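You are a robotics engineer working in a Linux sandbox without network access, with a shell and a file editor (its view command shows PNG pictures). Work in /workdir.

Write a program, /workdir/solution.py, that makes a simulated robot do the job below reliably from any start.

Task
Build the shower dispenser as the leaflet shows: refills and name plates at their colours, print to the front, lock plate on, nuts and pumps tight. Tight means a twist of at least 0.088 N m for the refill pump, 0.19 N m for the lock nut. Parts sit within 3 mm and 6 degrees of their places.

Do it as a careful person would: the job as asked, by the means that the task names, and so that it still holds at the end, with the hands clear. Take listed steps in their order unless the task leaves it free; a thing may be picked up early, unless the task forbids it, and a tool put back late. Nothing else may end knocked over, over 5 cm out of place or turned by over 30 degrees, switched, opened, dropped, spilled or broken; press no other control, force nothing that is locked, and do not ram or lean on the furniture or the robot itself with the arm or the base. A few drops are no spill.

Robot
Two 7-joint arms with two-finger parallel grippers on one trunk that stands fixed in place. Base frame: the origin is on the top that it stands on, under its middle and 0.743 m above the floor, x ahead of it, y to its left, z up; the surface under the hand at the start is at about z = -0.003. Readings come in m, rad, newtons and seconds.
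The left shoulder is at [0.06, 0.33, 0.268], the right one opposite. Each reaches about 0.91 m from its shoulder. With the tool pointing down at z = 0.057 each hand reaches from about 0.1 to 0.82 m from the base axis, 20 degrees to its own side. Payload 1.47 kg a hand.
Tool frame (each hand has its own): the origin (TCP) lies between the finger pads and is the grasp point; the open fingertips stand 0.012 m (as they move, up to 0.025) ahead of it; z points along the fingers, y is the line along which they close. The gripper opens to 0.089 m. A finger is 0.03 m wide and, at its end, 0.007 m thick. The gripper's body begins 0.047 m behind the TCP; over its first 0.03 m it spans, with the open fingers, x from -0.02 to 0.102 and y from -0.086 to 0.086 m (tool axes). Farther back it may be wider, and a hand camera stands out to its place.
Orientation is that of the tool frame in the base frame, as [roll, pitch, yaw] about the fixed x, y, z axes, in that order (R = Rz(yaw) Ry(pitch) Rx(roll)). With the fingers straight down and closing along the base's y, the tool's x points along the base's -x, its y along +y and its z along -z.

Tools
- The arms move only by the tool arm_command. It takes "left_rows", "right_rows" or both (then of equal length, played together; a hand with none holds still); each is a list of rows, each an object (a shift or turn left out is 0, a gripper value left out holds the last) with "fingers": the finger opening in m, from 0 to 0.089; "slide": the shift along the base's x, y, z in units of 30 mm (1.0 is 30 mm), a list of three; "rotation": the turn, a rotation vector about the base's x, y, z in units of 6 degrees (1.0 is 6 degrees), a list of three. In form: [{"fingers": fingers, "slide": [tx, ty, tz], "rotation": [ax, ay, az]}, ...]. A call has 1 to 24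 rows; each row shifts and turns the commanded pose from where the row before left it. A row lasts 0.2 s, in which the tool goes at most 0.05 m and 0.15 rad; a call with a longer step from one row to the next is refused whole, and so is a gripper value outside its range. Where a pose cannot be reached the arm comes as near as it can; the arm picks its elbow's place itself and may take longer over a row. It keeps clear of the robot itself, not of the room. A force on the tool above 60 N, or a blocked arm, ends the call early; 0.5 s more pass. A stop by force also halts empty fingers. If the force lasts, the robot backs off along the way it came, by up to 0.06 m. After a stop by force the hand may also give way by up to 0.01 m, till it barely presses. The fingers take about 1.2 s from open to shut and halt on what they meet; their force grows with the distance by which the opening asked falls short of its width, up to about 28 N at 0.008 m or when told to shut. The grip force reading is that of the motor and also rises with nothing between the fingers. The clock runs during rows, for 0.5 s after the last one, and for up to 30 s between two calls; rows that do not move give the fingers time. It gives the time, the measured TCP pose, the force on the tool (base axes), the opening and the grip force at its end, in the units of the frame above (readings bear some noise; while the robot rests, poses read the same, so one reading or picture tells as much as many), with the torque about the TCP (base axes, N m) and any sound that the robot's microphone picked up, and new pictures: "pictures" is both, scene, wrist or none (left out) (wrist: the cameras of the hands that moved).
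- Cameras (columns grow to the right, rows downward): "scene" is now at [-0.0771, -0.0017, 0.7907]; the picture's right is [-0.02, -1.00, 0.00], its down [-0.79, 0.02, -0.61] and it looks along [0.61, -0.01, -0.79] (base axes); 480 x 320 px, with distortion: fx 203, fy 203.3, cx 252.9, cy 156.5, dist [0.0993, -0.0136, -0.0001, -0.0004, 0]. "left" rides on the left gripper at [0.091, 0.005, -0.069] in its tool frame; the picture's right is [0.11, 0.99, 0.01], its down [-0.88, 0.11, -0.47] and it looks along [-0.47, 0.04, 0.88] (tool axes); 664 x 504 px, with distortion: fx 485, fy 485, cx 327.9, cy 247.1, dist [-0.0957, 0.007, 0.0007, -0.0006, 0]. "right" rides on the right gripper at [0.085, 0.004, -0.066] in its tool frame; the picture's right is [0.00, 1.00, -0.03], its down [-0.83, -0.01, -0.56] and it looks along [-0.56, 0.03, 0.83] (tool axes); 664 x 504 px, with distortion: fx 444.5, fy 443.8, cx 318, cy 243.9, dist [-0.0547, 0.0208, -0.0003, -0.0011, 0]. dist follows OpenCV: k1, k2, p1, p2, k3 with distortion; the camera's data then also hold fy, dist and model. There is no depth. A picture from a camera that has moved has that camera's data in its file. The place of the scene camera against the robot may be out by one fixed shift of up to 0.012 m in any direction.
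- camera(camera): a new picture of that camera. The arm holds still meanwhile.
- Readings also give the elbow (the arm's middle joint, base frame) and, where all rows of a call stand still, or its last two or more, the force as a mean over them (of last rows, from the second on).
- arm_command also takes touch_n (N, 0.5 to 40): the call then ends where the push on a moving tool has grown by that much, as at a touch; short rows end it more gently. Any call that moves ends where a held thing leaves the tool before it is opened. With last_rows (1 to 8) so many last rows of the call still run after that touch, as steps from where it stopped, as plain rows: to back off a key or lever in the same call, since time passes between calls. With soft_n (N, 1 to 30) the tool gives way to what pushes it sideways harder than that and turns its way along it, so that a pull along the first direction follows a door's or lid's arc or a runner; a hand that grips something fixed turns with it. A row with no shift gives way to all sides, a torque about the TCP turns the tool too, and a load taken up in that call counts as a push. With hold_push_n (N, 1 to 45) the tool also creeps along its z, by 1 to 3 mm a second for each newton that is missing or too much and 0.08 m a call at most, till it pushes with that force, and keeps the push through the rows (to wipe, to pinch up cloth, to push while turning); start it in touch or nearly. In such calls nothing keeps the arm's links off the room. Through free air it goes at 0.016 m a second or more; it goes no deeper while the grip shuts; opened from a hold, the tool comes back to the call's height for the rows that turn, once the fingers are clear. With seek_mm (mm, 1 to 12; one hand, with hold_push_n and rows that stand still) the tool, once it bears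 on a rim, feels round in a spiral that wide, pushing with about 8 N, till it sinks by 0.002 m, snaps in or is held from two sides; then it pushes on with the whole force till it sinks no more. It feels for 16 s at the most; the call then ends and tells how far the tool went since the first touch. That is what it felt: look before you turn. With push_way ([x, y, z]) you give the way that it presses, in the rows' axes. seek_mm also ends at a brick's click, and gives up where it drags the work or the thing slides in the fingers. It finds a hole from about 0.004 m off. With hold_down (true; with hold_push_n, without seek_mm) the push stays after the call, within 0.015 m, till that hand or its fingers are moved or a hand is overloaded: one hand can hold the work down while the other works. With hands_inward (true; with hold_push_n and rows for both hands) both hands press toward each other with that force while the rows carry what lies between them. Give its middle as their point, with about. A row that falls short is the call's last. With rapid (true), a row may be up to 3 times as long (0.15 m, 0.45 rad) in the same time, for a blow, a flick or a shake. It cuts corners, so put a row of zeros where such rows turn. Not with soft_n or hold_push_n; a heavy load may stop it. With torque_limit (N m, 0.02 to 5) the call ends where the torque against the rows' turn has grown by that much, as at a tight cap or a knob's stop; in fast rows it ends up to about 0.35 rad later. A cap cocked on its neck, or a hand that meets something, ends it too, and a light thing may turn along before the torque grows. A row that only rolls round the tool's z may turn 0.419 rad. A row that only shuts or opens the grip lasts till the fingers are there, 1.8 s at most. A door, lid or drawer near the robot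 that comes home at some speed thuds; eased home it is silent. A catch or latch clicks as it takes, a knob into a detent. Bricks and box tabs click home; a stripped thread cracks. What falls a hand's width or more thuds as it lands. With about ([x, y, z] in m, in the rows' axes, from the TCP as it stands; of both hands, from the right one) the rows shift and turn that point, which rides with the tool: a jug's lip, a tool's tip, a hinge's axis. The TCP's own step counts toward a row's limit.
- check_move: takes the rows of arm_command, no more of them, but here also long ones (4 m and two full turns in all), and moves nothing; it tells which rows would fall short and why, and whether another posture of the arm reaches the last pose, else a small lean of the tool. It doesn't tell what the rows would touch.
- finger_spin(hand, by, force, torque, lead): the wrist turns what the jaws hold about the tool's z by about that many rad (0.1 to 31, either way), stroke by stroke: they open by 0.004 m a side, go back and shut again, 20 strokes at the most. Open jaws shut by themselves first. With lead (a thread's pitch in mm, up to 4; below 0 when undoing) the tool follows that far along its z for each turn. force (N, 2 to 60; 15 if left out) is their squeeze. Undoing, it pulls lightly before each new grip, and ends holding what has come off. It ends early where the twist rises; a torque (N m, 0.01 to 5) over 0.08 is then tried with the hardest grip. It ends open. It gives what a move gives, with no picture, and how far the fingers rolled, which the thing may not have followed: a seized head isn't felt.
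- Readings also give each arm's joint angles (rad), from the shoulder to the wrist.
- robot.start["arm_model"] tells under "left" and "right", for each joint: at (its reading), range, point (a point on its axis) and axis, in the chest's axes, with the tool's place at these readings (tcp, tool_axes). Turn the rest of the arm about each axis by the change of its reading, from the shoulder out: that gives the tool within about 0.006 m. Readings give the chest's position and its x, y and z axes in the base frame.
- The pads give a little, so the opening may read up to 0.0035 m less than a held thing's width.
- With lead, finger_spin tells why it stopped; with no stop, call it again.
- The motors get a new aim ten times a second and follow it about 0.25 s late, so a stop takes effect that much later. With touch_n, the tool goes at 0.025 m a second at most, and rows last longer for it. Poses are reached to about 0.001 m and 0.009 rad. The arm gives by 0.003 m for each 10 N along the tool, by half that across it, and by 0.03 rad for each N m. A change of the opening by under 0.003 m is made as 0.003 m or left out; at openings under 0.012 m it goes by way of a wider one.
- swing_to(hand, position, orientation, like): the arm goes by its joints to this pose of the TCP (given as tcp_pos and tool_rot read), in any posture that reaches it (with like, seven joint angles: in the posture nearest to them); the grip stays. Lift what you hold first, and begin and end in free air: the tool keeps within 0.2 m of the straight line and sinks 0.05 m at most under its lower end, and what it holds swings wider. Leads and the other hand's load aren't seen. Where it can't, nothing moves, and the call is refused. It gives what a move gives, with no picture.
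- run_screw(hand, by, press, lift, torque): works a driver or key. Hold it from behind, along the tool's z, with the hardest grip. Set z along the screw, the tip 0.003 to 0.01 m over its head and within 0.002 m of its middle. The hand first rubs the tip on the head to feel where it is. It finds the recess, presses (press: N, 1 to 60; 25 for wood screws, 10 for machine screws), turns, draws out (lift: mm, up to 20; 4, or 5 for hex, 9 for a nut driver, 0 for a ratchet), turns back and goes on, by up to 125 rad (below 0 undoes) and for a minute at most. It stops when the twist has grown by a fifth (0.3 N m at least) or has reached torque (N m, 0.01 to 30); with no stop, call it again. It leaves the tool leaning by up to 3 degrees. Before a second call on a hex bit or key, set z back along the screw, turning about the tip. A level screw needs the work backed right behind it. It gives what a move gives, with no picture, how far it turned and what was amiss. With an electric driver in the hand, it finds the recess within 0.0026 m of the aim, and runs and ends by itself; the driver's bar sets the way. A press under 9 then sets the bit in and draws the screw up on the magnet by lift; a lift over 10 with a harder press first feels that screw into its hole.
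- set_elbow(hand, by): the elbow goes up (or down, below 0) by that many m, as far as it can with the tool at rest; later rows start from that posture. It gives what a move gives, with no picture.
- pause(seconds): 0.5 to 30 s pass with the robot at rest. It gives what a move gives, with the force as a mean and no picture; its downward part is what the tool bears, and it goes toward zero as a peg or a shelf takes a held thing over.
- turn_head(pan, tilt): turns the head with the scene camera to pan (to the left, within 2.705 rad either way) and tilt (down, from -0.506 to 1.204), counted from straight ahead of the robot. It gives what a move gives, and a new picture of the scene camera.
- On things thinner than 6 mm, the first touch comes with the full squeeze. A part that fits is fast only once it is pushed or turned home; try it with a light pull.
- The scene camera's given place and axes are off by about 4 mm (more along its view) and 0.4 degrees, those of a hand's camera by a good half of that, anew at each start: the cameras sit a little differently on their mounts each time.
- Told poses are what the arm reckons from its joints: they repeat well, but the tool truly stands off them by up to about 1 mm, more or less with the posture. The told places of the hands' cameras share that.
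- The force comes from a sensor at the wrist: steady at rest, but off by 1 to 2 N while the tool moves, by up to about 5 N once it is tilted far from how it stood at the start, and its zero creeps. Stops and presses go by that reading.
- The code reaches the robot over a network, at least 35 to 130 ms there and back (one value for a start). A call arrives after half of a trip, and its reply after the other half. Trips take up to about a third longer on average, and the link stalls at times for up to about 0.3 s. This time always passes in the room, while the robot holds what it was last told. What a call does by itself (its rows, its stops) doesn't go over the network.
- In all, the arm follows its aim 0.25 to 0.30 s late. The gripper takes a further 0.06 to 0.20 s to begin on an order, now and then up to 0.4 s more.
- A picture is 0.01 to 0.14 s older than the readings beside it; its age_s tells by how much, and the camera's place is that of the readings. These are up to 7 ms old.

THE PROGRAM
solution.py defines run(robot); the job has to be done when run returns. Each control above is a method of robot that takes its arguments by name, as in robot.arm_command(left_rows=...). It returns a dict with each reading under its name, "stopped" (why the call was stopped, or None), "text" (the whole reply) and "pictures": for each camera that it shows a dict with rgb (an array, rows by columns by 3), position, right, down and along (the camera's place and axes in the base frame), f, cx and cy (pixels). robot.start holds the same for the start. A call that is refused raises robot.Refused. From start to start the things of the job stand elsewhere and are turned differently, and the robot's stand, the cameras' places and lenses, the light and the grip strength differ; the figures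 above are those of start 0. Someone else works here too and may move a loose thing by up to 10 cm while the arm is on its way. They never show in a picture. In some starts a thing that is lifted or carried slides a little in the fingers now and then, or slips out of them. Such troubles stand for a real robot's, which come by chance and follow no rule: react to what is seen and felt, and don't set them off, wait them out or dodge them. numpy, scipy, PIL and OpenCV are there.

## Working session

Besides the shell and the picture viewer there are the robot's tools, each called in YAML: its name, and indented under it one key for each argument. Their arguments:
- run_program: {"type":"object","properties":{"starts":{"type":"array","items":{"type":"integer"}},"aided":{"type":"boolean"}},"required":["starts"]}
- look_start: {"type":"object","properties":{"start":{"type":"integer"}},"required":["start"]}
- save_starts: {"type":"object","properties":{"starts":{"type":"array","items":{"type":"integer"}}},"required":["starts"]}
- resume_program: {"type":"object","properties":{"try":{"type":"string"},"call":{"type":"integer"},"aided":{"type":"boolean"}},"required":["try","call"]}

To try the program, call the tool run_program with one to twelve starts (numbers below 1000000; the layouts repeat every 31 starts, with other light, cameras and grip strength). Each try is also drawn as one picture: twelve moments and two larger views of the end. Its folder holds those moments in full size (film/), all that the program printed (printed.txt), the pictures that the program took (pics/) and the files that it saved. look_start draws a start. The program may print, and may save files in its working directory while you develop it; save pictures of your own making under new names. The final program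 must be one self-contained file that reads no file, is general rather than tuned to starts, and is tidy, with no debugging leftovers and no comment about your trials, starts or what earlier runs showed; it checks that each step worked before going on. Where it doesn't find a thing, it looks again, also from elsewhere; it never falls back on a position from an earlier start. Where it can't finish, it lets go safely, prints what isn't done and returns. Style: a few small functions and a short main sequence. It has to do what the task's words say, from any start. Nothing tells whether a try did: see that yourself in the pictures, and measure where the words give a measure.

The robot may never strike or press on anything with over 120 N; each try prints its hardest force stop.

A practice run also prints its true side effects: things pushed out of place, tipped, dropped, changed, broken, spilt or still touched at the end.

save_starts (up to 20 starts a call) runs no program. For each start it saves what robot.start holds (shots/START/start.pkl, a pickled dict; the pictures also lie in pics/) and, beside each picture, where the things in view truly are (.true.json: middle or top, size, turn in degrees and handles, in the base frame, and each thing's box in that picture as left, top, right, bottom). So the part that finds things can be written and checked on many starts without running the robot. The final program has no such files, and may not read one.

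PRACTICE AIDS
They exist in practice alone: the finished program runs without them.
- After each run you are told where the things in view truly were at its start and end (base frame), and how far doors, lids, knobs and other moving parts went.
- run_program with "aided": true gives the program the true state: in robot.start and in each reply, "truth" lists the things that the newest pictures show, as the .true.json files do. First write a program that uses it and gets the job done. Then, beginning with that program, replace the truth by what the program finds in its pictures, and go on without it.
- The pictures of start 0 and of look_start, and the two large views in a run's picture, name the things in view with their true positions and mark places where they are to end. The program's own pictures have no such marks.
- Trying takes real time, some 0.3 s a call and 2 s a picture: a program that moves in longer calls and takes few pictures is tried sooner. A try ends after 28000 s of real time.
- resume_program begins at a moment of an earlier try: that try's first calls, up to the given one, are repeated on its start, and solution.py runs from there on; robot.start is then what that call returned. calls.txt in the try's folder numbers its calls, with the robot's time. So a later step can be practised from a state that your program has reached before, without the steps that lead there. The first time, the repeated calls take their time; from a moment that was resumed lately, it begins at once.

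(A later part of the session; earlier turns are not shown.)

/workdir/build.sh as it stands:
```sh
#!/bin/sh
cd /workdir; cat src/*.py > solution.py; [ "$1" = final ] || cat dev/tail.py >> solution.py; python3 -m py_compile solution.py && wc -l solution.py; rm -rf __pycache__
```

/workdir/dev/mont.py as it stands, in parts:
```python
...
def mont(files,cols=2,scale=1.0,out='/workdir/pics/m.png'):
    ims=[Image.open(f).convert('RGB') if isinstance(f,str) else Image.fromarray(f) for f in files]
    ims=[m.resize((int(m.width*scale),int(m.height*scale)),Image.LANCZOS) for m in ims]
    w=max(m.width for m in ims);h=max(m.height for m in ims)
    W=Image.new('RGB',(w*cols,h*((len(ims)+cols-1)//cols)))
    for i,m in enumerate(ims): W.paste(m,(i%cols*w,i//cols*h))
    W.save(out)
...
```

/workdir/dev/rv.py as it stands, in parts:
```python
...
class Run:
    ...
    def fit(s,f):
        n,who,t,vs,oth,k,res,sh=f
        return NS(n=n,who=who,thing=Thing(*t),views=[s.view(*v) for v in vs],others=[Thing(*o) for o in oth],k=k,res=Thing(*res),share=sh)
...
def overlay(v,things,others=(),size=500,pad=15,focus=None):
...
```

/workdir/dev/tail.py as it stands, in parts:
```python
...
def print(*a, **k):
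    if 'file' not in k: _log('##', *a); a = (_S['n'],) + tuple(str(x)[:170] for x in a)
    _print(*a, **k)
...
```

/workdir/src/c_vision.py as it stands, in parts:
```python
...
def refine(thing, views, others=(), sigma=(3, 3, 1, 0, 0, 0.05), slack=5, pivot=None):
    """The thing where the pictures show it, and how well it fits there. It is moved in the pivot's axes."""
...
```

```bash
cd /workdir && cat src/e_bench.py src/f_handling.py
```

```text
# ---------------------------------------------------------------- the bench

FREE_AIR, OVERVIEW = 195, 340
AREA = (230, -560), (780, 560)


class Bench:
    """What is known to be on the table, and the arms' ways above it."""

    def __init__(self, robot):
        self.right, self.left = self.arms = Arm(robot, 'right', -1), Arm(robot, 'left', 1)
        self.stand = self.leaflet = None
        self.wanted, self.loose, self.mounted, self.overview = [], [], [], []

    def others(self, *but):
        return [thing for thing in [self.stand, self.leaflet] + self.loose + self.mounted if thing and thing not in but]

    def clearance(self, points, part):
        gaps = [20]
        for thing in self.others(part):
            corners = thing.corners()
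            near = ((points > corners.min(0) - 20) & (points < corners.max(0) + 20)).all(1)
            gaps.append(thing.distance(points[near]).min(initial=20))
        return min(gaps)

    def safe_height(self, pose, load):
        """From this height on, the tool and its load can turn and travel freely."""
        hanging = pose[2, 3] - apply(pose, load.corners())[:, 2].min() if load else 0
        height = FREE_AIR + max(hanging, 25)
        while self.leaflet and self.leaflet.distance([*pose[:2, 3], height + 50]) < 135:
            height += 5
        return height

    def way_up(self, arm, pose, load):
        climb = max(0, self.safe_height(pose, load) - pose[2, 3])
        return [arm.within_reach(frame(z=z) @ pose) for z in np.linspace(0, climb, int(np.ceil(climb / 30)) + 1)]

    def fly(self, arm, goal):
        """Takes the tool to the goal, or as near above it as is safe."""
        height = max(self.safe_height(pose, arm.load) for pose in (arm.aim, goal))
        start, end = (arm.within_reach(frame(z=max(0, height - pose[2, 3])) @ pose) for pose in (arm.aim, goal))
        arm.move(*self.way_up(arm, arm.aim, arm.load)[1:], start)
        arm.swing(end)
        arm.move(self.way_up(arm, goal, arm.load)[-1])

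    def park(self, arm):
        if norm((arm.pose - arm.home)[:2, 3]) > 30:
            self.fly(arm, arm.home)

    def travel(self, arm, goal):
        self.park(self.left if arm is self.right else self.right)
        self.fly(arm, goal)

    def descend(self, arm, goal):
        arm.move(*self.way_up(arm, goal, arm.load)[::-1], touch_n=5)

    def look(self, arm, point, yaw, pitch=0, height=FREE_AIR):
        """A picture of the point from the side yaw."""
        pose = frame(*point[:2], height, rz=yaw) @ frame(x=130 + 300 * pitch) @ down(0, pitch)
        while arm.side * arm.bearing(pose) > OUTWARDS:
            pose = frame(y=-5 * arm.side) @ pose
        self.travel(arm, pose)
        arm.grip(WIDE_OPEN)
        return arm.picture()

    def look_over(self, arm, y):
        return [self.look(arm, (480, y), yaw, height=OVERVIEW) for yaw in (pi / 2, 0, -pi / 2)]

    def move_stand(self, pose):
        shift = pose @ inv(self.stand.pose)
        for thing in [self.stand] + self.mounted:
            thing.pose = shift @ thing.pose


def find_stand(bench, views):
    known = bench.stand or Thing('stand', frame(z=-4))
    guesses = islice(search(known.at(frame(z=known.place[2])), views, (250, -330), (780, 330), 3, turns(90)), 4)
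    guesses = [guess.at(guess.pose @ flip) for guess in guesses for flip in (frame(), frame(y=-28, rz=pi))]
    fits = [refine(guess, views, [part.at(guess.pose @ inv(known.pose) @ part.pose) for part in bench.mounted], slack=8)
            for guess in guesses]
    return max(fits, key=lambda fit: fit[1])[0]


def calibrate(bench, arm, views):
    """Measures the stand from several sides, and with it the mount and the colour cast of the arm's camera."""
    stand, front = bench.stand, heading(-bench.stand.pose[:, 1])
    for yaw, pitch in ((0, 0.35), (0.8, -0.35), (pi / 2, 0), (pi, 0.35), (pi + 0.8, -0.35), (-pi / 2, 0)):
        views = views + [bench.look(arm, stand.place, front + yaw, pitch)]

    def in_camera(x, view):
        return inv(view.pose @ frame(*x[5:])) @ stand.pose @ frame(*x[:3], rz=x[3]) @ np.diag([1 + x[4]] * 3 + [1])

    for _ in range(3):
        x, fit = fit_edges(stand, views, (), in_camera, np.array([5, 5, 5, 0.05, 0.03, 3, 3, 5] + [0.005] * 3), 10)
        stand = Thing('stand', stand.pose @ frame(*x[:3], rz=x[3]), stand.size * (1 + x[4]))
        arm.mount_error = arm.mount_error @ frame(*x[5:])
    if fit < 0.65:
        arm.mount_error = np.eye(4)
        raise Setback('the pictures of the stand do not agree')
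    deck = stand.point(*product((-100, -95, 95, 100), [-40], [DECK]))
    greys = np.vstack([view.colours(deck)[view.sees(deck)] for view in views])
    arm.grey = np.median(greys / greys.mean(1, keepdims=True), 0)
    bench.stand = stand
    return views


def get_bearings(bench):
    """Finds the stand and the leaflet, and tells the colour of each bay."""
    for arm in bench.left, bench.right:
        views = bench.look_over(arm, 0)
        bench.stand = find_stand(bench, views)
        if not bench.leaflet:
            views += [bench.look(arm, (330, 0), yaw, height=OVERVIEW) for yaw in (-0.6, 0.6)]
            leaflet = Thing('leaflet', frame(z=bench.stand.place[2], rx=np.radians(65)))
            bench.leaflet = next(search(leaflet, views, (50, -350), (450, 350), 4, np.arange(0.8, 2.4, 0.03)))
        views = calibrate(bench, arm, views)
    return read_tags(bench.stand, views)


def detect(bench, part):
    """Adds the part to the loose things, if the overview shows it."""
    for rest in RESTS[part.kind]:
        resting = part.at(frame(z=bench.stand.place[2] + rest[2, 3] * (part.size - 1)) @ rest)
        period = 2 * pi / (SYMMETRY.get(part.kind, 1) if rest[2, 2] > 0.9 else 1)
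        yaws = np.arange(0, period, 5 / norm(resting.corners()[:, :2], axis=1).max())
        fits = [refine(guess, bench.overview, bench.others(), sigma=(3, 3, 2, 0, 0, 0.05))
                for guess in islice(search(resting, bench.overview, *AREA, 2, yaws), 6)
                if bench.clearance(guess.core(), None) > 0]
        found, fit = max(fits, key=lambda fit: fit[1], default=(None, 0))
        if fit > GOOD_FIT:
            bench.loose.append(found)
            return


def survey(bench):
    """Looks over the whole table for the stand and the parts that are still to be fitted."""
    bench.overview = bench.look_over(bench.right, -240) + bench.look_over(bench.left, 240)
    bench.loose = []
    stand, fit = refine(bench.stand, bench.overview, bench.others(bench.stand))
    if fit < 0.55:
        bench.overview += bench.look_over(bench.left, 0)
        stand = find_stand(bench, bench.overview)
    bench.move_stand(stand.pose)
    for part in sorted(bench.wanted, key=lambda part: list(RESTS).index(part.kind)):
        detect(bench, part)


def free_spots(bench):
    """Places on the table, the plainest first."""
    grid = np.moveaxis(np.mgrid[320:680:4, -360:360:4, 0:1][..., 0], 0, -1) + UP * bench.stand.place[2]
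    edges = np.abs(consensus(bench.overview, grid, lambda view, at: edge_direction(view.colours(at))))
    clutter = cv2.blur(edges ** 2, (19, 19))[9:-9:6, 9:-9:6].ravel()
    return grid[9:-9:6, 9:-9:6].reshape(-1, 3)[clutter.argsort()[:40]]


# ---------------------------------------------------------------- choosing a grasp

# A seat is a pose against its mate; a grasp is the tool's pose against the part.
Job = namedtuple('Job', 'part mate seat')
Plan = namedtuple('Plan', 'arm part grasp mate seat')


def jaw_room(bench, arm, part, pose, grasp):
    """How much room the hand has round the part at that pose, and with which opening."""
    hold, tool = HOLDS[part.kind], pose @ grasp
    if arm.stretch(frame(z=hold.rise) @ tool) > FARTHEST:
        return -np.inf, 0
    way, width = bench.way_up(arm, tool, part.at(inv(grasp))), hold.width * part.size
    options = [(-np.inf, 0)]
    for play in (12, 5, 2.2):
        if play > max(options)[0]:
            hand = hand_points(width + 2 * play)
            gap = bench.clearance(np.vstack([apply(step, hand) for step in way]), part)
            options.append((min(play, gap), width + 2 * play))
    return max(options)


def ease(bench, arm, part, pose, grasp):
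    """How well the arm can hold the part at that pose."""
    room, tool = jaw_room(bench, arm, part, pose, grasp)[0], pose @ grasp
    strain = 15 * max(0, abs(arm.wrist(tool)) - WRIST_RANGE) + 10 * norm(tool[:2, 2]) + (arm.stretch(tool) / 450) ** 4
    return room - strain if room > 1.5 else -np.inf


def grasps(part):
    hold = HOLDS[part.kind]
    reach = frame(z=hold.depth - fingertip(hold.width * part.size))
    return [frame(z=hold.height * part.size) @ down(yaw, pitch) @ reach
            for yaw in hold.yaws for pitch in ((0, 0.07, -0.07) if part.kind == 'name plate' else (0,))]


def choose(bench, parts, mate, seats):
    """The easiest way to take one of the parts to one of the seats, if there is any."""
    known = {}

    def cached(arm, part, pose, grasp):
        key = arm, *np.round(pose @ grasp, 2).flat
        if key not in known:
            known[key] = ease(bench, arm, part, pose, grasp)
        return known[key]

    def score(plan):
        blind = 8 * (plan.part.kind == 'name plate' and plan.grasp[1, 0] > 0)
        return sum(cached(plan.arm, plan.part, pose, plan.grasp) for pose in (plan.part.pose, mate.pose @ plan.seat)) - blind

    best = max((Plan(arm, part, grasp, mate, seat)
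                for part in parts for arm, grasp, seat in product(bench.arms, grasps(part), seats)), key=score)
    return best if score(best) > -np.inf else None


def choose_relay(bench, part, mate, seats):
    """A way to stand the part on a free spot, from where it can be taken to its seat."""
    for spot in free_spots(bench):
        table = Thing('table', frame(*spot))
        stances = [frame(rz=yaw) for yaw in turns(1 if part.kind == 'nut' else 8)]
        while stances and (plan := choose(bench, [part], table, stances)):
            standing = part.at(table.pose @ plan.seat)
            if bench.clearance(standing.corners(), part) > 15 and choose(bench, [standing], mate, seats):
                return plan
            stances = [stance for stance in stances if stance is not plan.seat]
    raise Setback(f'no hand can take the {part} to its seat')


# ---------------------------------------------------------------- handling

def inspect(bench, part):
    """Measures a loose part from opposite sides, and goes on round it until its print is seen."""
    arm = bench.left if part.place[1] > 0 else bench.right
    views, others = [], bench.others(part)
    first = heading(part.pose[:, 1]) + (pi / 4 if part.kind == 'refill' else 0)
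    for turn in (0, pi / 2, pi / 4, -pi / 4):
        views += [bench.look(arm, part.core().mean(0), first + turn + side) for side in (0, pi)]
        part.pose = confirm(part, views, others, sigma=(3, 3, 2, 0, 0, 0.1)).pose
        if part.kind not in PRINT:
            return
        for yaw in turns(SYMMETRY[part.kind]):
            turned = part.at(part.pose @ frame(rz=yaw))
            if max(lettering(turned, view, others) for view in views) > 0.05:
                part.pose = turned.pose
                return
    raise Setback(f'no print is seen on the {part}')


def pick(bench, plan):
    arm, part, grasp = plan[:3]
    opening = jaw_room(bench, arm, part, part.pose, grasp)[1]
    above = frame(z=part.corners()[:, 2].max() + 35 - (part.pose @ grasp)[2, 3])
    bench.travel(arm, part.pose @ grasp)
    arm.grip(opening)
    bench.descend(arm, above @ part.pose @ grasp)
    part.pose = confirm(part, [arm.picture()], bench.others(part), sigma=(3, 3, 0.3, 0, 0, 0.03 * (part.kind != 'nut'))).pose
    arm.move(above @ part.pose @ grasp, part.pose @ grasp, touch_n=4)
    arm.grip(0)
    if abs(arm.width - HOLDS[part.kind].width * part.size) > 2.5:
        arm.grip(opening)
        raise Setback(f'the jaws did not close on the {part}')
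    x, _, z = apply(inv(arm.pose), (part.pose @ grasp)[:3, 3])
    arm.load, arm.picked_at = part.at(frame(x, 0, z) @ inv(grasp)), part.pose
    bench.loose.remove(part)


def see_load(arm):
    """Sees how the load sits in the fingers. Returns the picture and the load as it is in it."""
    view, load = arm.picture(), arm.load.at(arm.pose @ arm.load.pose)
    if arm.width < 0.7 * HOLDS[load.kind].width:
        raise Setback(f'the {load} has left the fingers')
    pivot = arm.pose @ frame(z=15)
    steady, steady_fit = refine(load, [view], sigma=(0.7, 0.3, 0, 0, 0.004, 0.003), slack=0, pivot=pivot)
    slid, slid_fit = refine(load, [view], sigma=(2, 0.3, 3, 0, 0.05, 0.003), slack=10, pivot=pivot)
    load = slid if slid_fit > steady_fit + 0.15 else steady
    arm.load.pose = inv(arm.pose) @ load.pose
    return view, load


def take_aim(bench, arm, mate):
    view, load = see_load(arm)
    bench.move_stand(confirm(bench.stand, [view], bench.others(bench.stand) + [load], sigma=(2, 2, 0, 0, 0, 0.01)).pose)
    if mate is not bench.stand:
        mate.pose = refine(mate, [view], bench.others(mate) + [load], sigma=(1, 1, 0, 0, 0, 0), slack=2)[0].pose


def let_go(bench, arm):
    opening = jaw_room(bench, arm, arm.load, arm.pose @ arm.load.pose, inv(arm.load.pose))[1]
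    arm.load = None
    arm.grip(max(opening, arm.width + 4))


def set_down(bench, arm, pose):
    """Stands the load on whatever is under that pose."""
    bench.travel(arm, pose @ inv(arm.load.pose))
    see_load(arm)
    tool = pose @ inv(arm.load.pose)
    arm.push(*bench.way_up(arm, frame(z=3) @ tool, arm.load)[::-1], tool, frame(z=-6) @ tool, touch_n=3)
    bench.loose.append(arm.load.at(arm.pose @ arm.load.pose))
    let_go(bench, arm)


def insert(bench, plan):
    """Lowers the load into its seat, feeling for it if need be, and lets go."""
    arm, entry = plan.arm, HOLDS[plan.part.kind].entry * plan.part.size

    def tool(height):
        return frame(z=height) @ plan.mate.pose @ plan.seat @ inv(arm.load.pose)

    def height():
        return (arm.pose - tool(0))[2, 3]

    bench.travel(arm, tool(0))
    take_aim(bench, arm, plan.mate)
    bench.descend(arm, tool(entry + 12))
    take_aim(bench, arm, plan.mate)
    arm.push(tool(entry + 6), tool(entry + 3), tool(entry), tool(entry - 3), tool(1), tool(-2), touch_n=4)
    if height() > max(entry / 2, 2):
        arm.rows([{}] * 2, hold_push_n=5, seek_mm=3)
        if 2 < height() < entry - 3:
            arm.push(tool(height()), tool(-2), touch_n=6)
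    if height() > max(entry / 2, 2) or norm((arm.pose - tool(0))[:2, 3]) > 5:
        raise Setback(f'the {plan.part} does not go into its seat')
    let_go(bench, arm)


def check_seat(bench, arm, part):
    """Makes sure that the part is where its pose says."""
    views = [arm.picture()]
    for turn in (0.6, -0.6, None):
        seen, fit = refine(part, views, bench.others(part), sigma=(1, 1, 0.5, 0, 0, 0.05))
        if fit > GOOD_FIT and norm(seen.place - part.place) < 3:
            return
        if turn:
            views.append(bench.look(arm, part.place, heading(-bench.stand.pose[:, 1]) + turn, height=260))
    raise Setback(f'the {part} is not in its place')


def stroke_start(arm, part):
    """The tool on a threaded part, with the wrist wound up as far as it goes."""
    return max((part.pose @ grasp for grasp in grasps(part)), key=lambda tool: (arm.wrist(tool) - WRIST_RANGE) % (2 * pi))


def screw(bench, arm, part):
    """Turns a part that has caught on its thread, stroke by stroke, until it is tight."""
    thread, width = THREADS[part.kind], HOLDS[part.kind].width * part.size
    opening = 48 * part.size if part.kind == 'pump' else width + 4.5
    snug = False
    for _ in range(20):
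        arm.grip(opening)
        start = stroke_start(arm, part)
        arm.roll(arm.wrist(start) - arm.wrist(arm.aim), 0.4)
        arm.move(start, touch_n=5)
        slack, held = arm.twist, inv(arm.pose) @ part.pose
        arm.grip(0 if snug else width - 2)
        if not snug:
            snug = arm.roll(-WRIST_RANGE - arm.wrist(arm.pose), 0.2, torque_limit=0.07)
        while snug and arm.wrist(arm.pose) > -WRIST_RANGE - 0.2 and arm.twist - slack < thread.twist:
            arm.rows([{'rotation': [0, 0, -0.25], 'fingers': 0}])
        part.pose = frame(*part.place, rz=heading((arm.pose @ held)[:, 0]))
        if arm.twist - slack >= thread.twist:
            arm.grip(opening)
            return
    raise Setback(f'the {part} does not get tight')
```

```bash
cd /workdir && cat src/g_job.py dev/tail.py dev/lg.sh dev/rv.py dev/resume.py; ls runs* | tail -30
```

```text
# ---------------------------------------------------------------- the job

def persist(tries, action, *arguments):
    for left in reversed(range(tries)):
        try:
            return action(*arguments)
        except Setback as setback:
            if not left:
                raise
            print(f'Once more, as {setback}.')


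def fetch(bench, job, may_relay):
    """Picks up a part for the job, after standing it elsewhere if that is needed and allowed."""
    kind, thread = job.part.kind, THREADS.get(job.part.kind, Thread(0, 0, 0))
    seats = [job.seat @ frame(z=thread.travel * job.part.size, rz=thread.turn + yaw)
             for yaw in turns(1 if kind in PRINT else SYMMETRY.get(kind, 1))]
    for _ in range(3):
        alike = [thing for thing in bench.loose if str(thing) == str(job.part)]
        if not alike:
            raise Setback(f'no {job.part} is to be seen')
        plan = choose(bench, alike, job.mate, seats)
        part = plan.part if plan else alike[0]
        inspect(bench, part)
        if plan := choose(bench, [part], job.mate, seats):
            pick(bench, plan)
        if plan or not may_relay:
            return plan
        relay = choose_relay(bench, part, job.mate, seats)
        pick(bench, relay)
        set_down(bench, relay.arm, relay.mate.pose @ relay.seat)
    raise Setback(f'the {job.part} cannot be brought within reach')


def install(bench, job, may_relay):
    if plan := fetch(bench, job, may_relay):
        persist(3, insert, bench, plan)
        job.part.pose = job.mate.pose @ frame(z=(job.seat - plan.seat)[2, 3]) @ plan.seat
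        if job.part.kind in THREADS:
            screw(bench, plan.arm, job.part)
        check_seat(bench, plan.arm, job.part)
        bench.wanted.remove(job.part)
        bench.mounted.append(job.part)


def free_hands(bench):
    """Puts back what a hand still holds."""
    for arm in bench.arms:
        with suppress(Setback):
            if arm.load and arm.width > 3:
                set_down(bench, arm, arm.picked_at)
        arm.load = None


def do_step(bench, jobs):
    """Fits the parts of one step of the leaflet; one that is hemmed in waits for the others."""
    jobs = sorted(jobs, key=lambda job: -(job.part.kind in THREADS) * norm((job.mate.pose @ job.seat)[:3, 3] - bench.left.shoulder))
    for attempt, job in product(range(5), jobs):
        try:
            if job.part in bench.wanted:
                install(bench, job, may_relay=attempt > 0)
        except Setback as setback:
            print(f'Looking again, as {setback}.')
            free_hands(bench)
            survey(bench)
    if any(job.part in bench.wanted for job in jobs):
        raise Setback(f'a {jobs[0].part.kind} could not be fitted')


def leaflet_steps(stand, tags):
    def job(kind, colour, mate, *place):
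        return Job(Thing(kind, frame(), stand.size, colour), mate, frame(*np.multiply(place, stand.size)))

    refills = [job('refill', tags[x], stand, x, 0, DECK) for x in BAYS]
    return [refills,
            [job('name plate', tags[x], stand, x, SLOT_Y, DECK) for x in sorted(BAYS, key=abs)],
            [job('lock plate', None, stand, 0, 0, POST_TOP)],
            [job('nut', 'brass', stand, x, 0, NUT_SEAT) for x in POSTS],
            [job('pump', None, refill.part, 0, 0, PUMP_SEAT) for refill in refills]]


def run(robot):
    bench = Bench(robot)
    try:
        tags = persist(3, get_bearings, bench)
        steps = leaflet_steps(bench.stand, tags)
        bench.wanted = [job.part for jobs in steps for job in jobs]
        survey(bench)
        for jobs in steps:
            do_step(bench, jobs)
        print('The dispenser is built.')
    except Setback as setback:
        print(f'Stopped, as {setback}. Not fitted: {", ".join(map(str, bench.wanted)) or "all parts"}.')
    free_hands(bench)
    for arm in bench.arms:
        bench.park(arm)


# ---- development only
import pickle as _pk, sys as _sys, time as _time, traceback as _tb, base64 as _b64
np.set_printoptions(precision=1, suppress=True, linewidth=200)
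_L = open('log.txt', 'w'); _S = dict(n=0, clock=0, fits=[], views=[])
def _who(k=2):
    names = []; f = _sys._getframe(k)
    while f and len(names) < 3:
        if f.f_code.co_name not in ('rows', 'push', 'confirm', '<listcomp>', 'g', 'persist'): names.append(f.f_code.co_name)
        f = f.f_back
    return '<'.join(names)
def _log(*a): print(_S['n'], '%.0f' % _S['clock'], *a, file=_L, flush=True)
_print = print
def print(*a, **k):
    if 'file' not in k: _log('##', *a); a = (_S['n'],) + tuple(str(x)[:170] for x in a)
    _print(*a, **k)
def _ang(P): return np.degrees([heading(P[:, 0]), np.arccos(min(1, abs(P[2, 2])))])
class _Spy:
    def __init__(s, r): s.r = r; s.Refused = r.Refused; s.start = r.start
    def __getattr__(s, name):
        def g(**k):
            _S['n'] += 1
            try: r = getattr(s.r, name)(**k)
            except s.Refused as e: _log('REFUSED', name, k, e); raise
            if 'clock' in r: _S['clock'] = r['clock']
            h = k.get('hand') or ('left' if 'left_rows' in k else 'right' if 'right_rows' in k else None)
            if h: _log(' ', _who(3), h[0], np.multiply(r[h + '_tcp_pos'], 1000), 'y%.1f' % np.degrees(r[h + '_tool_rot'][2]), 'F', r[h + '_force'], 'T', r[h + '_ft_torque'][2], 'w%.1f' % (r[h + '_width'] * 1000), np.array(r[h + '_joint angles']) if name == 'swing_to' else '', (r['stopped'] or '')[:130])
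            extra = [x for x in r['text'].split('\n') if x and not x.startswith(('left', 'right', 'chest', 'head', 'clock', 'stopped', 'pic', 'truth'))]
            if extra and name != 'camera': _log('   TEXT', str(extra)[:300])
            if name == 'camera' and 'truth' in r: _S['truth'] = r['truth']
            return r
        return g
def _wrap(name, after):
    f = globals()[name]
    def g(*a, **k):
        t = _time.process_time(); r = f(*a, **k); _S['dt'] = _time.process_time() - t; after(r, *a, **k); return r
    globals()[name] = g
_T = lambda t: t and (t.kind, t.pose.copy(), t.size, t.colour)
_vinit = View.__init__
def _vi(s, picture, arm):
    _vinit(s, picture, arm); s.n = _S['n']
    _pk.dump((s.n, {k: v for k, v in picture.items() if k != 'rgb'}, cv2.imencode('.png', picture['rgb'])[1], arm.name, arm.pose, arm.width, _S.get('truth')), _V); _V.flush()
View.__init__ = _vi
_V = open('views.pkl', 'wb'); _F = open('fits.pkl', 'wb')
def _ref(r, thing, views, others=(), **k):
    _pk.dump((_S['n'], _who(3), _T(thing), [(v.n, v.arm.mount_error, v.arm.grey) for v in views], list(map(_T, others)), k, _T(r[0]), r[1]), _F); _F.flush()
    if r[1] > .35 or 'detect' not in _who(3): _log('FIT', _who(3), thing, '%.2f' % r[1], r[0].place, _ang(r[0].pose), 'd', r[0].place - thing.place, np.degrees(turn_between(thing.pose, r[0].pose)))
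_wrap('refine', _ref)
_wrap('fit_edges', lambda r, *a: len(r[0]) > 6 and _log('CALFIT %.2f' % r[1]))
_wrap('calibrate', lambda r, b, arm, v: _log('CAL', arm.name, b.stand.place, _ang(b.stand.pose), '%.4f' % b.stand.size, arm.mount_error[:3, 3], np.degrees(turn_between(frame(), arm.mount_error)), 'dt%.0f' % _S['dt']))
_wrap('choose', lambda p, *a: _log('PLAN', p and (p.arm.name, str(p.part), _ang(p.grasp), [(np.round(jaw_room(a[0], p.arm, p.part, P, p.grasp), 1), '%.1f' % p.arm.wrist(P @ p.grasp)) for P in (p.part.pose, p.mate.pose @ p.seat)]), 'dt%.1f' % _S['dt']))
_wrap('survey', lambda r, b: _log('SURVEY', [str(t) for t in b.loose], 'dt%.0f' % _S['dt']))
def _done(r, b, job, **k):
    _log('DONE' if job.part in b.mounted else 'DEFER', job.part); _save(b)
def _save(b):
    _pk.dump((_S['n'], [(a.mount_error, a.grey) for a in b.arms], _T(b.stand), _T(b.leaflet), list(map(_T, b.mounted)), list(map(_T, b.loose))), _C); _C.flush()
_C = open('states.pkl', 'wb')
_wrap('install', _done)
_wrap('free_hands', lambda r, b: (_log('FREED'), _save(b)))
_wrap('survey', lambda r, b: _save(b))
_RESUME = None
if _RESUME:
    _st = _pk.loads(_b64.b64decode(_RESUME)); _S['n'] = _st[0]; _steps = leaflet_steps; _survey = survey
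    def get_bearings(b):
        for a, c in zip(b.arms, _st[1]): a.mount_error, a.grey = c
        b.stand, b.leaflet = Thing(*_st[2]), Thing(*_st[3]); _S['b'] = b
        return dict(zip(BAYS, TAGS))
    def leaflet_steps(stand, tags):
        steps = _steps(stand, tags)
        for job in sum(steps, []):
            for m in _st[4]:
                if m[0] == job.part.kind and norm((m[1] - job.mate.pose @ job.seat)[:3, 3]) < 9: job.part.pose = m[1]; _S['b'].mounted.append(job.part)
        return steps
    def survey(b):
        b.wanted = [p for p in b.wanted if p not in b.mounted]; _survey(b)
_run = run
def run(robot):
    try: _run(_Spy(robot))
    except Exception: _print(_tb.format_exc()[-900:])
    print('clock', _S['clock'], 'cpu %.0f' % _time.process_time())
#!/bin/sh
awk -v a=$2 -v b=$3 '$1>=a && $1<=b' /workdir/runs/$(echo $1 | sed 's/_/_start/')/log.txt | sed -e 's/<install<do_step//; s/<fetch<install//; s/<install//; s/<do_step//; s/stopped in row \([0-9]*\) ([a-z]* hand): /STOP\1 /; s/the force on the tool changed.*/touch/; s/the torque grew.*/torque/; s/it sank and bears.*/sank/; s/np.float64//g; s/  */ /g; s/\[ /[/g' | cut -c1-${4:-170}
import sys,pickle,glob,time; sys.path.insert(0,'/workdir/dev')
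from mont import mont
from types import SimpleNamespace as NS
for f in sorted(glob.glob('/workdir/src/*.py')): exec(open(f).read())
np.set_printoptions(precision=2,suppress=True,linewidth=200)
def stream(p):
    f=open(p,'rb')
    while True:
        try: yield pickle.load(f)
        except Exception: return
class Run:
    def __init__(s,name):
        s.d=glob.glob('/workdir/runs/'+name.replace('_','_start') if 'start' not in name else name)[0]
        s.V={v[0]:v for v in stream(s.d+'/views.pkl')};s.F=list(stream(s.d+'/fits.pkl'));s.c={}
        s.cal={}
        for f in s.F:
            for n,m,g in f[3]: s.cal[s.V[n][3]]=(m,g)
    def view(s,n,m=None,g=None):
        _,pic,png,name,pose,w,tr=s.V[n]
        if m is None: m,g=s.cal[name]
        v=View(dict(pic,rgb=cv2.imdecode(png,1)),NS(pose=pose,width=w,mount_error=m,grey=g,name=name));v.n=n;v.truth=tr
        return v
    def fit(s,f):
        n,who,t,vs,oth,k,res,sh=f
        return NS(n=n,who=who,thing=Thing(*t),views=[s.view(*v) for v in vs],others=[Thing(*o) for o in oth],k=k,res=Thing(*res),share=sh)
    def at(s,n): return [s.fit(f) for f in s.F if f[0]==n]
def overlay(v,things,others=(),size=500,pad=15,focus=None):
    UV=[]
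    for t in things:
        P,_=outline(t.shape,apply(inv(t.pose),v.pose[:3,3]),2);P=apply(t.pose,P);UV.append(v.pixels(P[v.sees(P,[o for o in others if norm(o.place-t.place)>6])]))
    uv=np.vstack(UV);fo=uv if focus is None else v.pixels(things[focus].corners())
    if len(fo)<3: return np.zeros((10,10,3),np.uint8)
    lo=np.clip(fo.min(0)-pad,0,[600,440]).astype(int);hi=np.maximum(fo.max(0)+pad,lo+20).astype(int)
    im=v.lens['rgb'][lo[1]:hi[1],lo[0]:hi[0]];z=size/max(im.shape)
    im=cv2.resize((255*(im/255)**0.75).astype(np.uint8),None,fx=z,fy=z,interpolation=cv2.INTER_CUBIC)
    for u,c in zip(UV,[(255,0,0),(0,255,0),(255,255,0)]*9):
        for p in (u-lo+.5)*z-.5: cv2.circle(im,tuple(np.round(p*16).astype(int)),14,c,-1,cv2.LINE_AA,4)
    return im
if __name__=='__main__':
    ims=[]
    for a in sys.argv[1:]:
        if '_' in a: R=Run(a);continue
        if a[0]=='v': ims.append(cv2.resize(R.view(int(a[1:])).lens['rgb'],(500,380),interpolation=cv2.INTER_AREA));continue
        F=R.at(int(a))
        for v in F[0].views[-3:]: ims.append(overlay(v,[f.res for f in F],F[-1].others,focus=0,pad=30))
    mont(ims,3)
import sys,pickle,base64,os,glob
sys.argv[1]=sys.argv[1].replace('_','_start')
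f=open(f'/workdir/runs/{sys.argv[1]}/states.pkl','rb');S=[]
while True:
    try: S.append(pickle.load(f))
    except EOFError: break
print([s[0] for s in S]);s=[s for s in S if s[0]==int(sys.argv[2])][0]
os.system('/workdir/build.sh');t=open('/workdir/solution.py').read()
open('/workdir/solution.py','w').write(t.replace('_RESUME = None','_RESUME = %r'%base64.b64encode(pickle.dumps(s))))
014_start0
015_start0
016_start0
017_start0
018_start1
018_start2
019_start11
019_start13
019_start17
019_start18
019_start20
019_start21
019_start26
019_start27
019_start3
019_start4
019_start6
019_start9
020_start32
020_start36
020_start38
021_start32
022_start33
022_start35
022_start37
022_start39
022_start40
022_start41
022_start43
022_start45
```

View /workdir/start0/pics/000_scene.png

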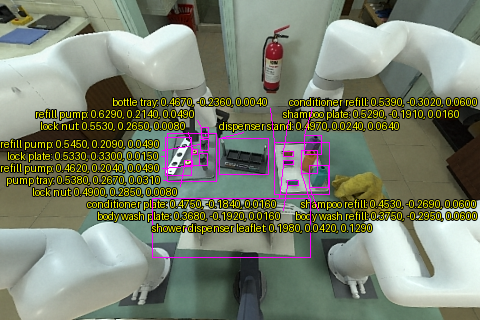

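```bash
cd /workdir && ls runs/022_start40 runs/022_start40/film; ls shots | wc -l; ls pics; cat dev/st.py dev/t10.py dev/truth.py dev/mont.py; du -sh runs
```

```text
runs/022_start40:
calls.txt
film
film.png
fits.pkl
log.txt
pics
printed.txt
solution.py
states.pkl
views.pkl

runs/022_start40/film:
00_0s.png
01_31s.png
02_87s.png
03_115s.png
04_202s.png
05_253s.png
06_364s.png
07_456s.png
08_635s.png
09_789s.png
10_1027s.png
11_1104s.png
31
m.png
m2.png
from rv import *
from collections import defaultdict
G=defaultdict(list)
for d in sorted(glob.glob('/workdir/runs/'+sys.argv[1]+'_*')):
    F=list(stream(d+'/fits.pkl'))
    for a,b in zip(F,F[1:]):
        if a[0]==b[0] and a[1].startswith('see_load') and b[1].startswith('see_load') and b[7]>a[7]+.1: print(d[-7:],a[0],a[2][0],'%.2f %.2f'%(a[7],b[7]),(b[6][1]-b[2][1])[:3,3],np.degrees(turn_between(b[2][1],b[6][1])))
    for f in F:
        if not f[1].startswith(('detect','find')): G[f[1].split('<')[0],f[2][0]].append(f[7])
for k in sorted(G): print(k,len(G[k]),np.percentile(G[k],[0,10,50,100]))
from rv import *
R=Run('020_36');F=[f for f in R.F if f[1].startswith('survey')];f=R.fit(F[0])
b=Bench(NS(start=pickle.load(open('/workdir/shots/0/start.pkl','rb'))));b.stand=f.res;b.leaflet=f.others[0];b.overview=f.views
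steps=leaflet_steps(b.stand,dict(zip(BAYS,TAGS)))
for p in sorted([j.part for j in sum(steps,[])],key=lambda p:list(RESTS).index(p.kind)): detect(b,p)
S=free_spots(b);grid=np.moveaxis(np.mgrid[200:780.,-500:500,0:1][...,0],0,-1)+UP*b.stand.place[2]
im=np.dstack([consensus(b.overview,grid,lambda v,at:v.colours(at)[...,c]) for c in range(3)]).astype(np.uint8).copy()
for i,s in enumerate(S): cv2.putText(im,str(i),(int(s[1]+492),int(s[0]-196)),0,.35,(255,0,0))
mont([im],1)
for j in steps[0][1],steps[3][0]:
    t=time.time();p=choose_relay(b,[x for x in b.loose if str(x)==str(j.part)][0],j.mate,[j.seat]);print(p.arm.name,p.mate.place,time.time()-t)
import json,numpy as np
def truth(s):
    seen={}
    for c in ['scene','left','right']:
        for t in json.load(open(f'/workdir/shots/{s%31}/pics/000_{c}.true.json'))['things']:
            seen[(t['name'],tuple(t['centre']))]=t
    T={}
    for t in seen.values(): T.setdefault(t['name'],[]).append(t)
    return T
import sys
from PIL import Image
def mont(files,cols=2,scale=1.0,out='/workdir/pics/m.png'):
    ims=[Image.open(f).convert('RGB') if isinstance(f,str) else Image.fromarray(f) for f in files]
    ims=[m.resize((int(m.width*scale),int(m.height*scale)),Image.LANCZOS) for m in ims]
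    w=max(m.width for m in ims);h=max(m.height for m in ims)
    W=Image.new('RGB',(w*cols,h*((len(ims)+cols-1)//cols)))
    for i,m in enumerate(ims): W.paste(m,(i%cols*w,i//cols*h))
    W.save(out)
if __name__=='__main__': mont(sys.argv[3:],int(sys.argv[1]),float(sys.argv[2]))
1.7G	runs
```

View /workdir/runs/022_start40/film.png

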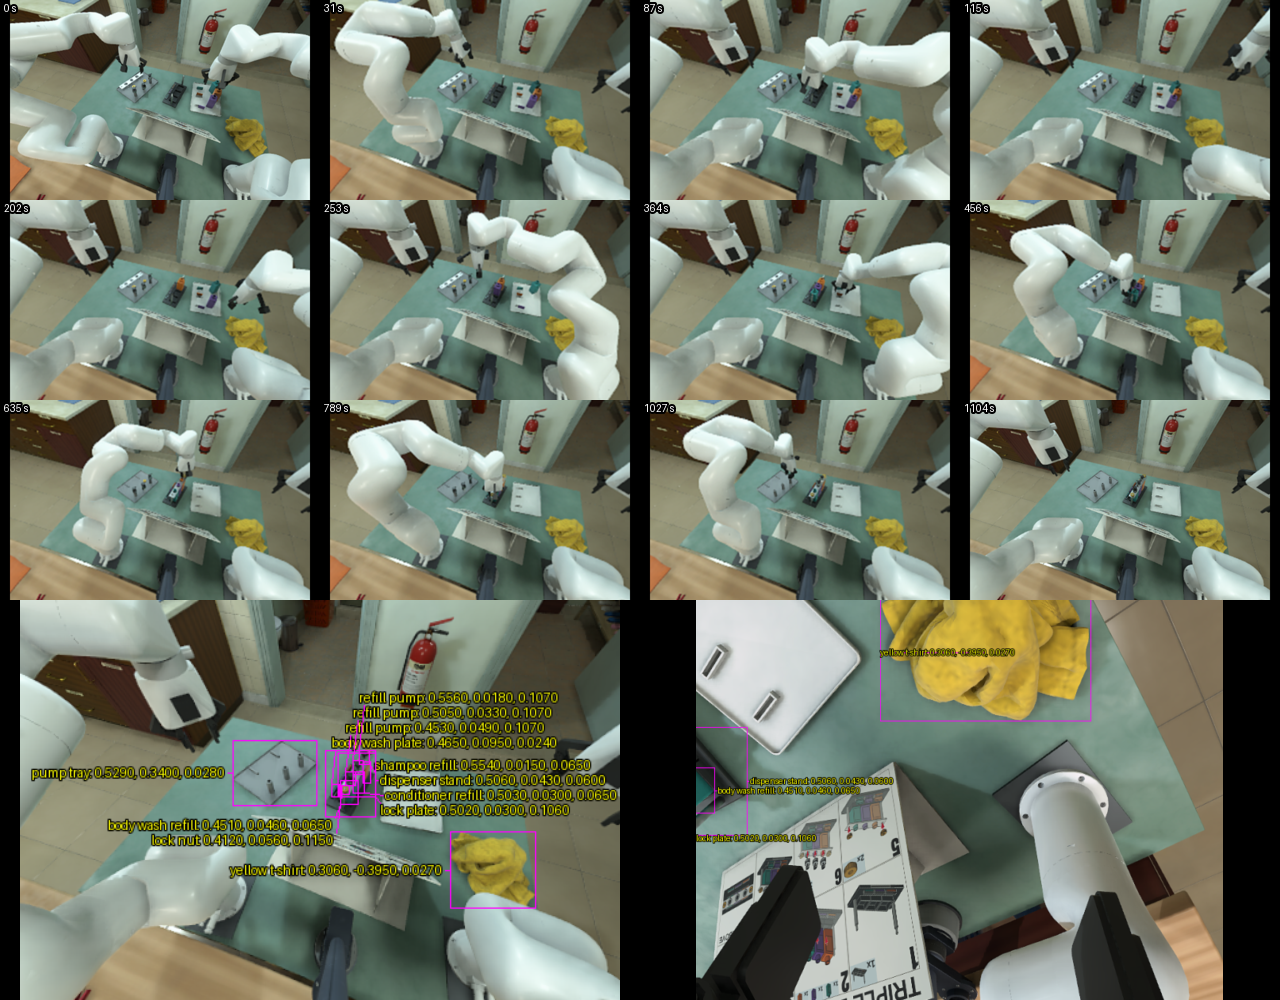

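```bash
cd /workdir && grep -n "DONE\|SURVEY\|##" runs/022_start40/log.txt | cut -c1-120; dev/lg.sh 022_40 455 530 150
```

```text
94:81 128 SURVEY ['orange refill', 'purple refill', 'teal refill', 'lock plate', 'pump', 'pump', 'pump', 'purple name pl
119:106 194 DONE orange refill
149:137 253 DONE purple refill
173:161 296 DONE teal refill
200:188 342 DONE purple name plate
229:216 407 DONE orange name plate
256:243 462 DONE teal name plate
282:269 509 DONE lock plate
364:352 668 DONE brass nut
445:434 819 DONE brass nut
496:482 909 DONE pump
551:535 1002 DONE pump
610:591 1100 DONE pump
611:591 1100 ## The dispenser is built.
615:593 1104 ## clock 1104.4 cpu 60
455 856 insert l [554.5 14. 173.8] y108.3 F [-0.3, 0.0, -0.5] T 0.01 w20.8 STOP5 touch
456 863 insert l [553.8 15.2 169.3] y108.0 F [0.9, -0.3, -0.3] T 0.0 w20.8 STOP2 sank
456 863 TEXT ['the left tool went since the first touch: [-0.0004, 0.0002, 0.0]']
457 864 grip<let_go<insert l [553.9 15.2 169.3] y108.0 F [-0.4, 0.1, -0.3] T 0.0 w44.5 
458 865 grip<screw l [553.8 15.2 169.2] y108.0 F [-0.4, 0.0, -0.4] T 0.0 w47.2 
459 866 roll<screw l [553.9 15.2 169.2] y108.0 F [-0.5, -0.1, -0.4] T 0.01 w47.2 
460 867 move<screw l [554. 14.7 162.8] y108.0 F [-0.5, 0.1, -0.5] T 0.01 w47.2 
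461 869 grip<screw l [553.9 14.7 162.9] y108.0 F [-0.7, 0.1, -0.3] T 0.01 w20.8 
462 874 roll<screw l [554.6 15.4 160.5] y-159.6 F [1.1, 2.6, -0.2] T 0.02 w20.8 
463 875 roll<screw l [554.6 15.2 160.4] y178.0 F [2.4, 0.8, -0.5] T 0.02 w20.8 
464 876 grip<screw l [554.2 14.7 162.9] y178.5 F [-0.6, 0.1, -0.4] T 0.01 w46.1 
465 879 roll<screw l [554.1 15.2 162.4] y12.6 F [-0.2, 0.3, -0.4] T 0.01 w46.1 
466 880 grip<screw l [553.8 15.1 162.6] y12.2 F [-2.1, 2.4, 0.4] T 0.01 w20.8 
467 884 roll<screw l [554.4 15. 161.1] y178.5 F [-1.0, 2.6, -0.3] T -0.01 w20.8 
468 885 grip<screw l [554.3 14.4 162.8] y178.5 F [-0.5, 0.1, -0.3] T -0.01 w46.1 
469 887 roll<screw l [554.1 14.5 162.9] y-1.6 F [-0.6, 0.2, -0.5] T 0.0 w46.1 
470 889 grip<screw l [554.1 15.1 162.7] y-1.6 F [-1.8, 2.5, 0.5] T 0.01 w20.8 
471 894 roll<screw l [554.2 15.1 161.3] y178.3 F [-1.2, 2.4, -1.3] T 0.0 w20.8 
472 896 grip<screw l [553.9 14.6 163. ] y178.3 F [-0.5, 0.1, -0.2] T 0.01 w46.1 
473 898 roll<screw l [554.4 15. 163. ] y-1.5 F [-0.5, 0.2, -0.4] T 0.01 w46.1 
474 900 grip<screw l [554.2 15.1 162.9] y-2.0 F [-0.6, 0.5, -0.2] T 0.01 w20.8 
475 903 roll<screw l [554.2 15. 162.2] y-102.4 F [-0.4, 0.8, -0.3] T -0.06 w20.3 STOP10 torque
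476 904 screw l [554.2 15. 162.2] y-103.3 F [-0.5, 0.3, -0.3] T 0.06 w20.3 
477 905 screw l [554.2 15. 162.2] y-104.9 F [-0.4, 0.2, -0.3] T 0.07 w20.3 
478 906 screw l [554.2 15. 162.2] y-106.5 F [-0.8, -0.2, -0.2] T 0.06 w20.3 
479 906 screw l [554.4 15.3 162.2] y-107.5 F [-0.5, 0.3, -0.3] T 0.23 w20.3 
480 908 grip<screw l [554.4 15.3 162.1] y-108.0 F [-0.5, 0.0, -0.3] T 0.0 w46.1 
482 909 FIT check_seat pump 0.76 [554.3 14.9 112.3] [151.9 0. ] d [0.1 0.2 0.2] [0. 0. 4.]
482 909 DONE pump
482 909 PLAN ('left', 'pump', array([-90., 0.]), [(array([12. , 44.5]), '-0.0'), (array([11.8, 44.5]), '2.5')]) dt0.1
483 910 move<fly<travel l [554.4 15.1 219.6] y-108.1 F [-0.5, 0.1, -0.8] T 0.0 w46.1 
484 916 swing<fly<travel l [356.7 294.7 219.8] y170.4 F [-0.5, 0.0, -0.5] T 0.01 w46.1 [-0.5 -0.7 0.5 2.6 0.3 1.2 2.8] 
485 917 grip<look<inspect l [356.8 294.7 219.9] y170.4 F [-0.5, 0.1, -0.5] T 0.01 w88.3 
488 922 swing<fly<travel l [613.8 249.9 220.4] y-9.6 F [-0.6, 0.1, -0.2] T 0.01 w88.3 [0.1 0.3 0. 1.7 -0. 1.2 -0. ] 
490 923 FIT inspect pump 0.79 [484.9 272.9 47.6] [82.5 0. ] d [-0.6 0.7 0.4] [0. 0. 2.2]
490 923 PLAN ('left', 'pump', array([-90., 0.]), [(array([12. , 44.5]), '0.0'), (array([11.8, 44.5]), '2.5')]) dt0.1
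491 925 swing<fly<travel l [484.6 273.3 220. ] y-7.4 F [-0.6, 0.2, -0.5] T 0.0 w88.3 [0.1 -0.1 0. 2.2 0. 1.1 0. ] 
492 926 grip<pick<fetch l [484.7 272.6 219.8] y-7.5 F [-0.3, 0.2, -0.4] T 0.01 w44.8 
493 931 move<descend<pick l [484.7 272.8 120.8] y-7.5 F [-0.6, 0.2, -0.2] T 0.02 w44.8 
495 932 FIT pick pump 0.66 [485.3 273.5 47.7] [84.2 0. ] d [0.4 0.6 0. ] [0. 0. 1.7]
496 934 move<pick<fetch l [485.1 273.8 98.7] y-6.0 F [-0.5, 0.4, -0.3] T 0.02 w44.8 
497 936 grip<pick<fetch l [484.8 273.7 99.2] y-6.0 F [-1.0, 0.2, -0.2] T 0.02 w20.8 
498 938 move<fly<travel l [484.9 273.7 295.6] y-6.0 F [-0.6, 0.3, -0.5] T 0.01 w20.8 
499 941 swing<fly<travel l [502.6 29.9 294.9] y108.0 F [-0.6, 0.3, -0.5] T 0.01 w20.8 [0.8 0.2 -0.3 1.6 0.1 1.3 2.4] 
501 942 FIT see_load<take_aim<insert pump 0.75 [502.4 30.3 243.6] [-162.1 0. ] d [-0. -0.3 0. ] [0. 0. -0.]
501 942 FIT see_load<take_aim<insert pump 0.76 [502.4 30.4 243.6] [-162.1 0.2] d [-0.1 -0.2 0. ] [0.2 0.1 -0. ]
501 942 FIT take_aim<insert stand 0.78 [502.5 30.3 -4.3] [163.9 0. ] d [0. -0.3 0. ] [0. 0. 0.1]
501 942 FIT take_aim<insert purple refill 0.90 [503.1 30.1 8.3] [163.9 0. ] d [0.6 -0.2 0. ] [0. 0. 0.]
502 948 move<descend<insert l [503.6 29.9 185. ] y107.9 F [-0.7, 0.4, -0.5] T 0.01 w20.8 
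504 949 FIT see_load<take_aim<insert pump 0.62 [503.7 29.8 133.9] [-162.2 0.1] d [0.2 -0.2 0. ] [0.1 0. -0. ]
504 949 FIT see_load<take_aim<insert pump 0.65 [503.6 30.2 134.2] [-162.2 0.4] d [0.1 0.2 0.3] [0.4 0.1 -0. ]
504 949 FIT take_aim<insert stand 0.81 [502.8 30.5 -4.3] [163.9 0. ] d [0.3 0.2 0. ] [0. 0. -0.1]
504 949 FIT take_aim<insert purple refill 0.72 [503.7 30.1 8.3] [163.9 0. ] d [0.2 -0.1 0. ] [0. 0. 0.]
505 951 insert l [503.6 30.4 169.1] y107.9 F [-0.7, 0.3, 0.2] T 0.01 w20.8 STOP6 touch
506 952 grip<let_go<insert l [503.6 30.5 169.1] y107.9 F [-0.6, 0.3, -0.2] T 0.01 w44.5 
507 954 grip<screw l [503.6 30.5 169.1] y107.9 F [-0.6, 0.2, -0.2] T 0.01 w47.7 
508 955 roll<screw l [503.6 30.4 169.1] y108.5 F [-0.5, 0.3, -0.2] T 0.0 w47.7 
509 955 move<screw l [503.9 30.1 163.4] y108.5 F [-0.5, 0.2, -0.3] T 0.01 w47.7 
510 957 grip<screw l [503.7 30.1 163.3] y108.5 F [-0.7, 0.3, -0.2] T 0.01 w20.8 
511 964 roll<screw l [504.1 31. 161.3] y-160.9 F [-1.0, 3.1, -0.3] T 0.02 w20.8 
512 965 roll<screw l [504.1 30.7 161.1] y176.7 F [-0.8, 3.4, -0.3] T 0.02 w20.8 
513 966 grip<screw l [503.9 30.4 163. ] y176.7 F [-0.5, 0.4, -0.3] T 0.01 w46.1 
514 968 roll<screw l [503.9 29.4 163.1] y11.3 F [-0.9, 0.1, -0.7] T 0.0 w46.1 
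515 970 grip<screw l [503.7 30.6 162.5] y10.8 F [-1.8, 2.4, 0.4] T 0.01 w20.8 
516 975 roll<screw l [503.6 30.2 161.1] y176.7 F [-0.7, 2.9, -0.2] T 0.01 w20.8 
517 976 grip<screw l [503.8 29.7 163. ] y177.2 F [-0.5, 0.2, -0.4] T 0.0 w46.1 
518 978 roll<screw l [504.1 30. 163.4] y-3.7 F [-0.4, 0.1, -0.5] T 0.01 w46.1 
519 980 grip<screw l [504.2 30.6 163.1] y-3.7 F [-0.5, 0.6, -0.3] T 0.02 w20.8 
520 984 roll<screw l [502.9 30.4 161.9] y176.7 F [-4.5, 1.5, -0.3] T 0.02 w20.8 
521 986 grip<screw l [502.9 30.5 161.8] y176.6 F [-0.6, 0.2, -0.2] T 0.01 w46.4 
522 988 roll<screw l [503.5 29.9 163.2] y-3.0 F [-0.7, 0.0, -0.2] T 0.01 w46.4 
523 990 grip<screw l [504. 30.4 163.2] y-3.3 F [-0.6, 0.6, -0.1] T -0.01 w20.8 
524 993 roll<screw l [503.6 30. 162.4] y-89.6 F [-0.6, 0.5, -0.3] T -0.06 w20.8 STOP10 torque
525 994 screw l [503.6 30. 162.4] y-90.9 F [-0.7, 0.3, -0.4] T 0.06 w20.8 
526 995 screw l [503.6 30. 162.4] y-92.3 F [-0.6, 0.0, -0.4] T 0.07 w20.8 
527 996 screw l [503.6 30. 162.4] y-93.7 F [-0.5, 0.4, -0.3] T 0.07 w20.8 
528 996 screw l [503.6 30. 162.4] y-95.2 F [-0.5, 0.3, -0.3] T 0.07 w20.8 
529 997 screw l [503.6 30. 162.3] y-96.6 F [-0.6, 0.4, -0.1] T 0.07 w20.8 
530 998 screw l [503.5 30. 162.3] y-98.2 F [-0.6, 0.4, -0.2] T 0.07 w20.8 
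```

```bash
cd /workdir && cat > dev/t11.py <<'E'
from rv import *
kind=sys.argv[1];who=sys.argv[2].split(',');ims=[]
for r in sys.argv[3:]:
    R=Run(r)
    for w in who:
        F=[f for f in R.F if f[2][0]==kind and f[1].startswith(w)]
        if F:
            f=R.fit(F[min(len(F)-1,len(ims)%3)]);t,sh=refine(f.res,f.views,f.others,**f.k)
            print(r,w,f.n,'%.2f %.2f'%(f.share,sh));ims.append(overlay(f.views[-1],[t],f.others,size=420,focus=0))
mont(ims,3)
E
python3 dev/t11.py refill inspect,pick,check 022_40 022_35 022_45
```

```text
022_40 inspect 88 0.77 0.77
022_40 pick 119 0.71 0.69
022_40 check 137 0.78 0.80
022_35 inspect 88 0.69 0.71
022_35 pick 119 0.62 0.67
022_35 check 137 0.61 0.60
022_45 inspect 88 0.59 0.59
022_45 pick 147 0.68 0.68
022_45 check 186 0.81 0.81
```

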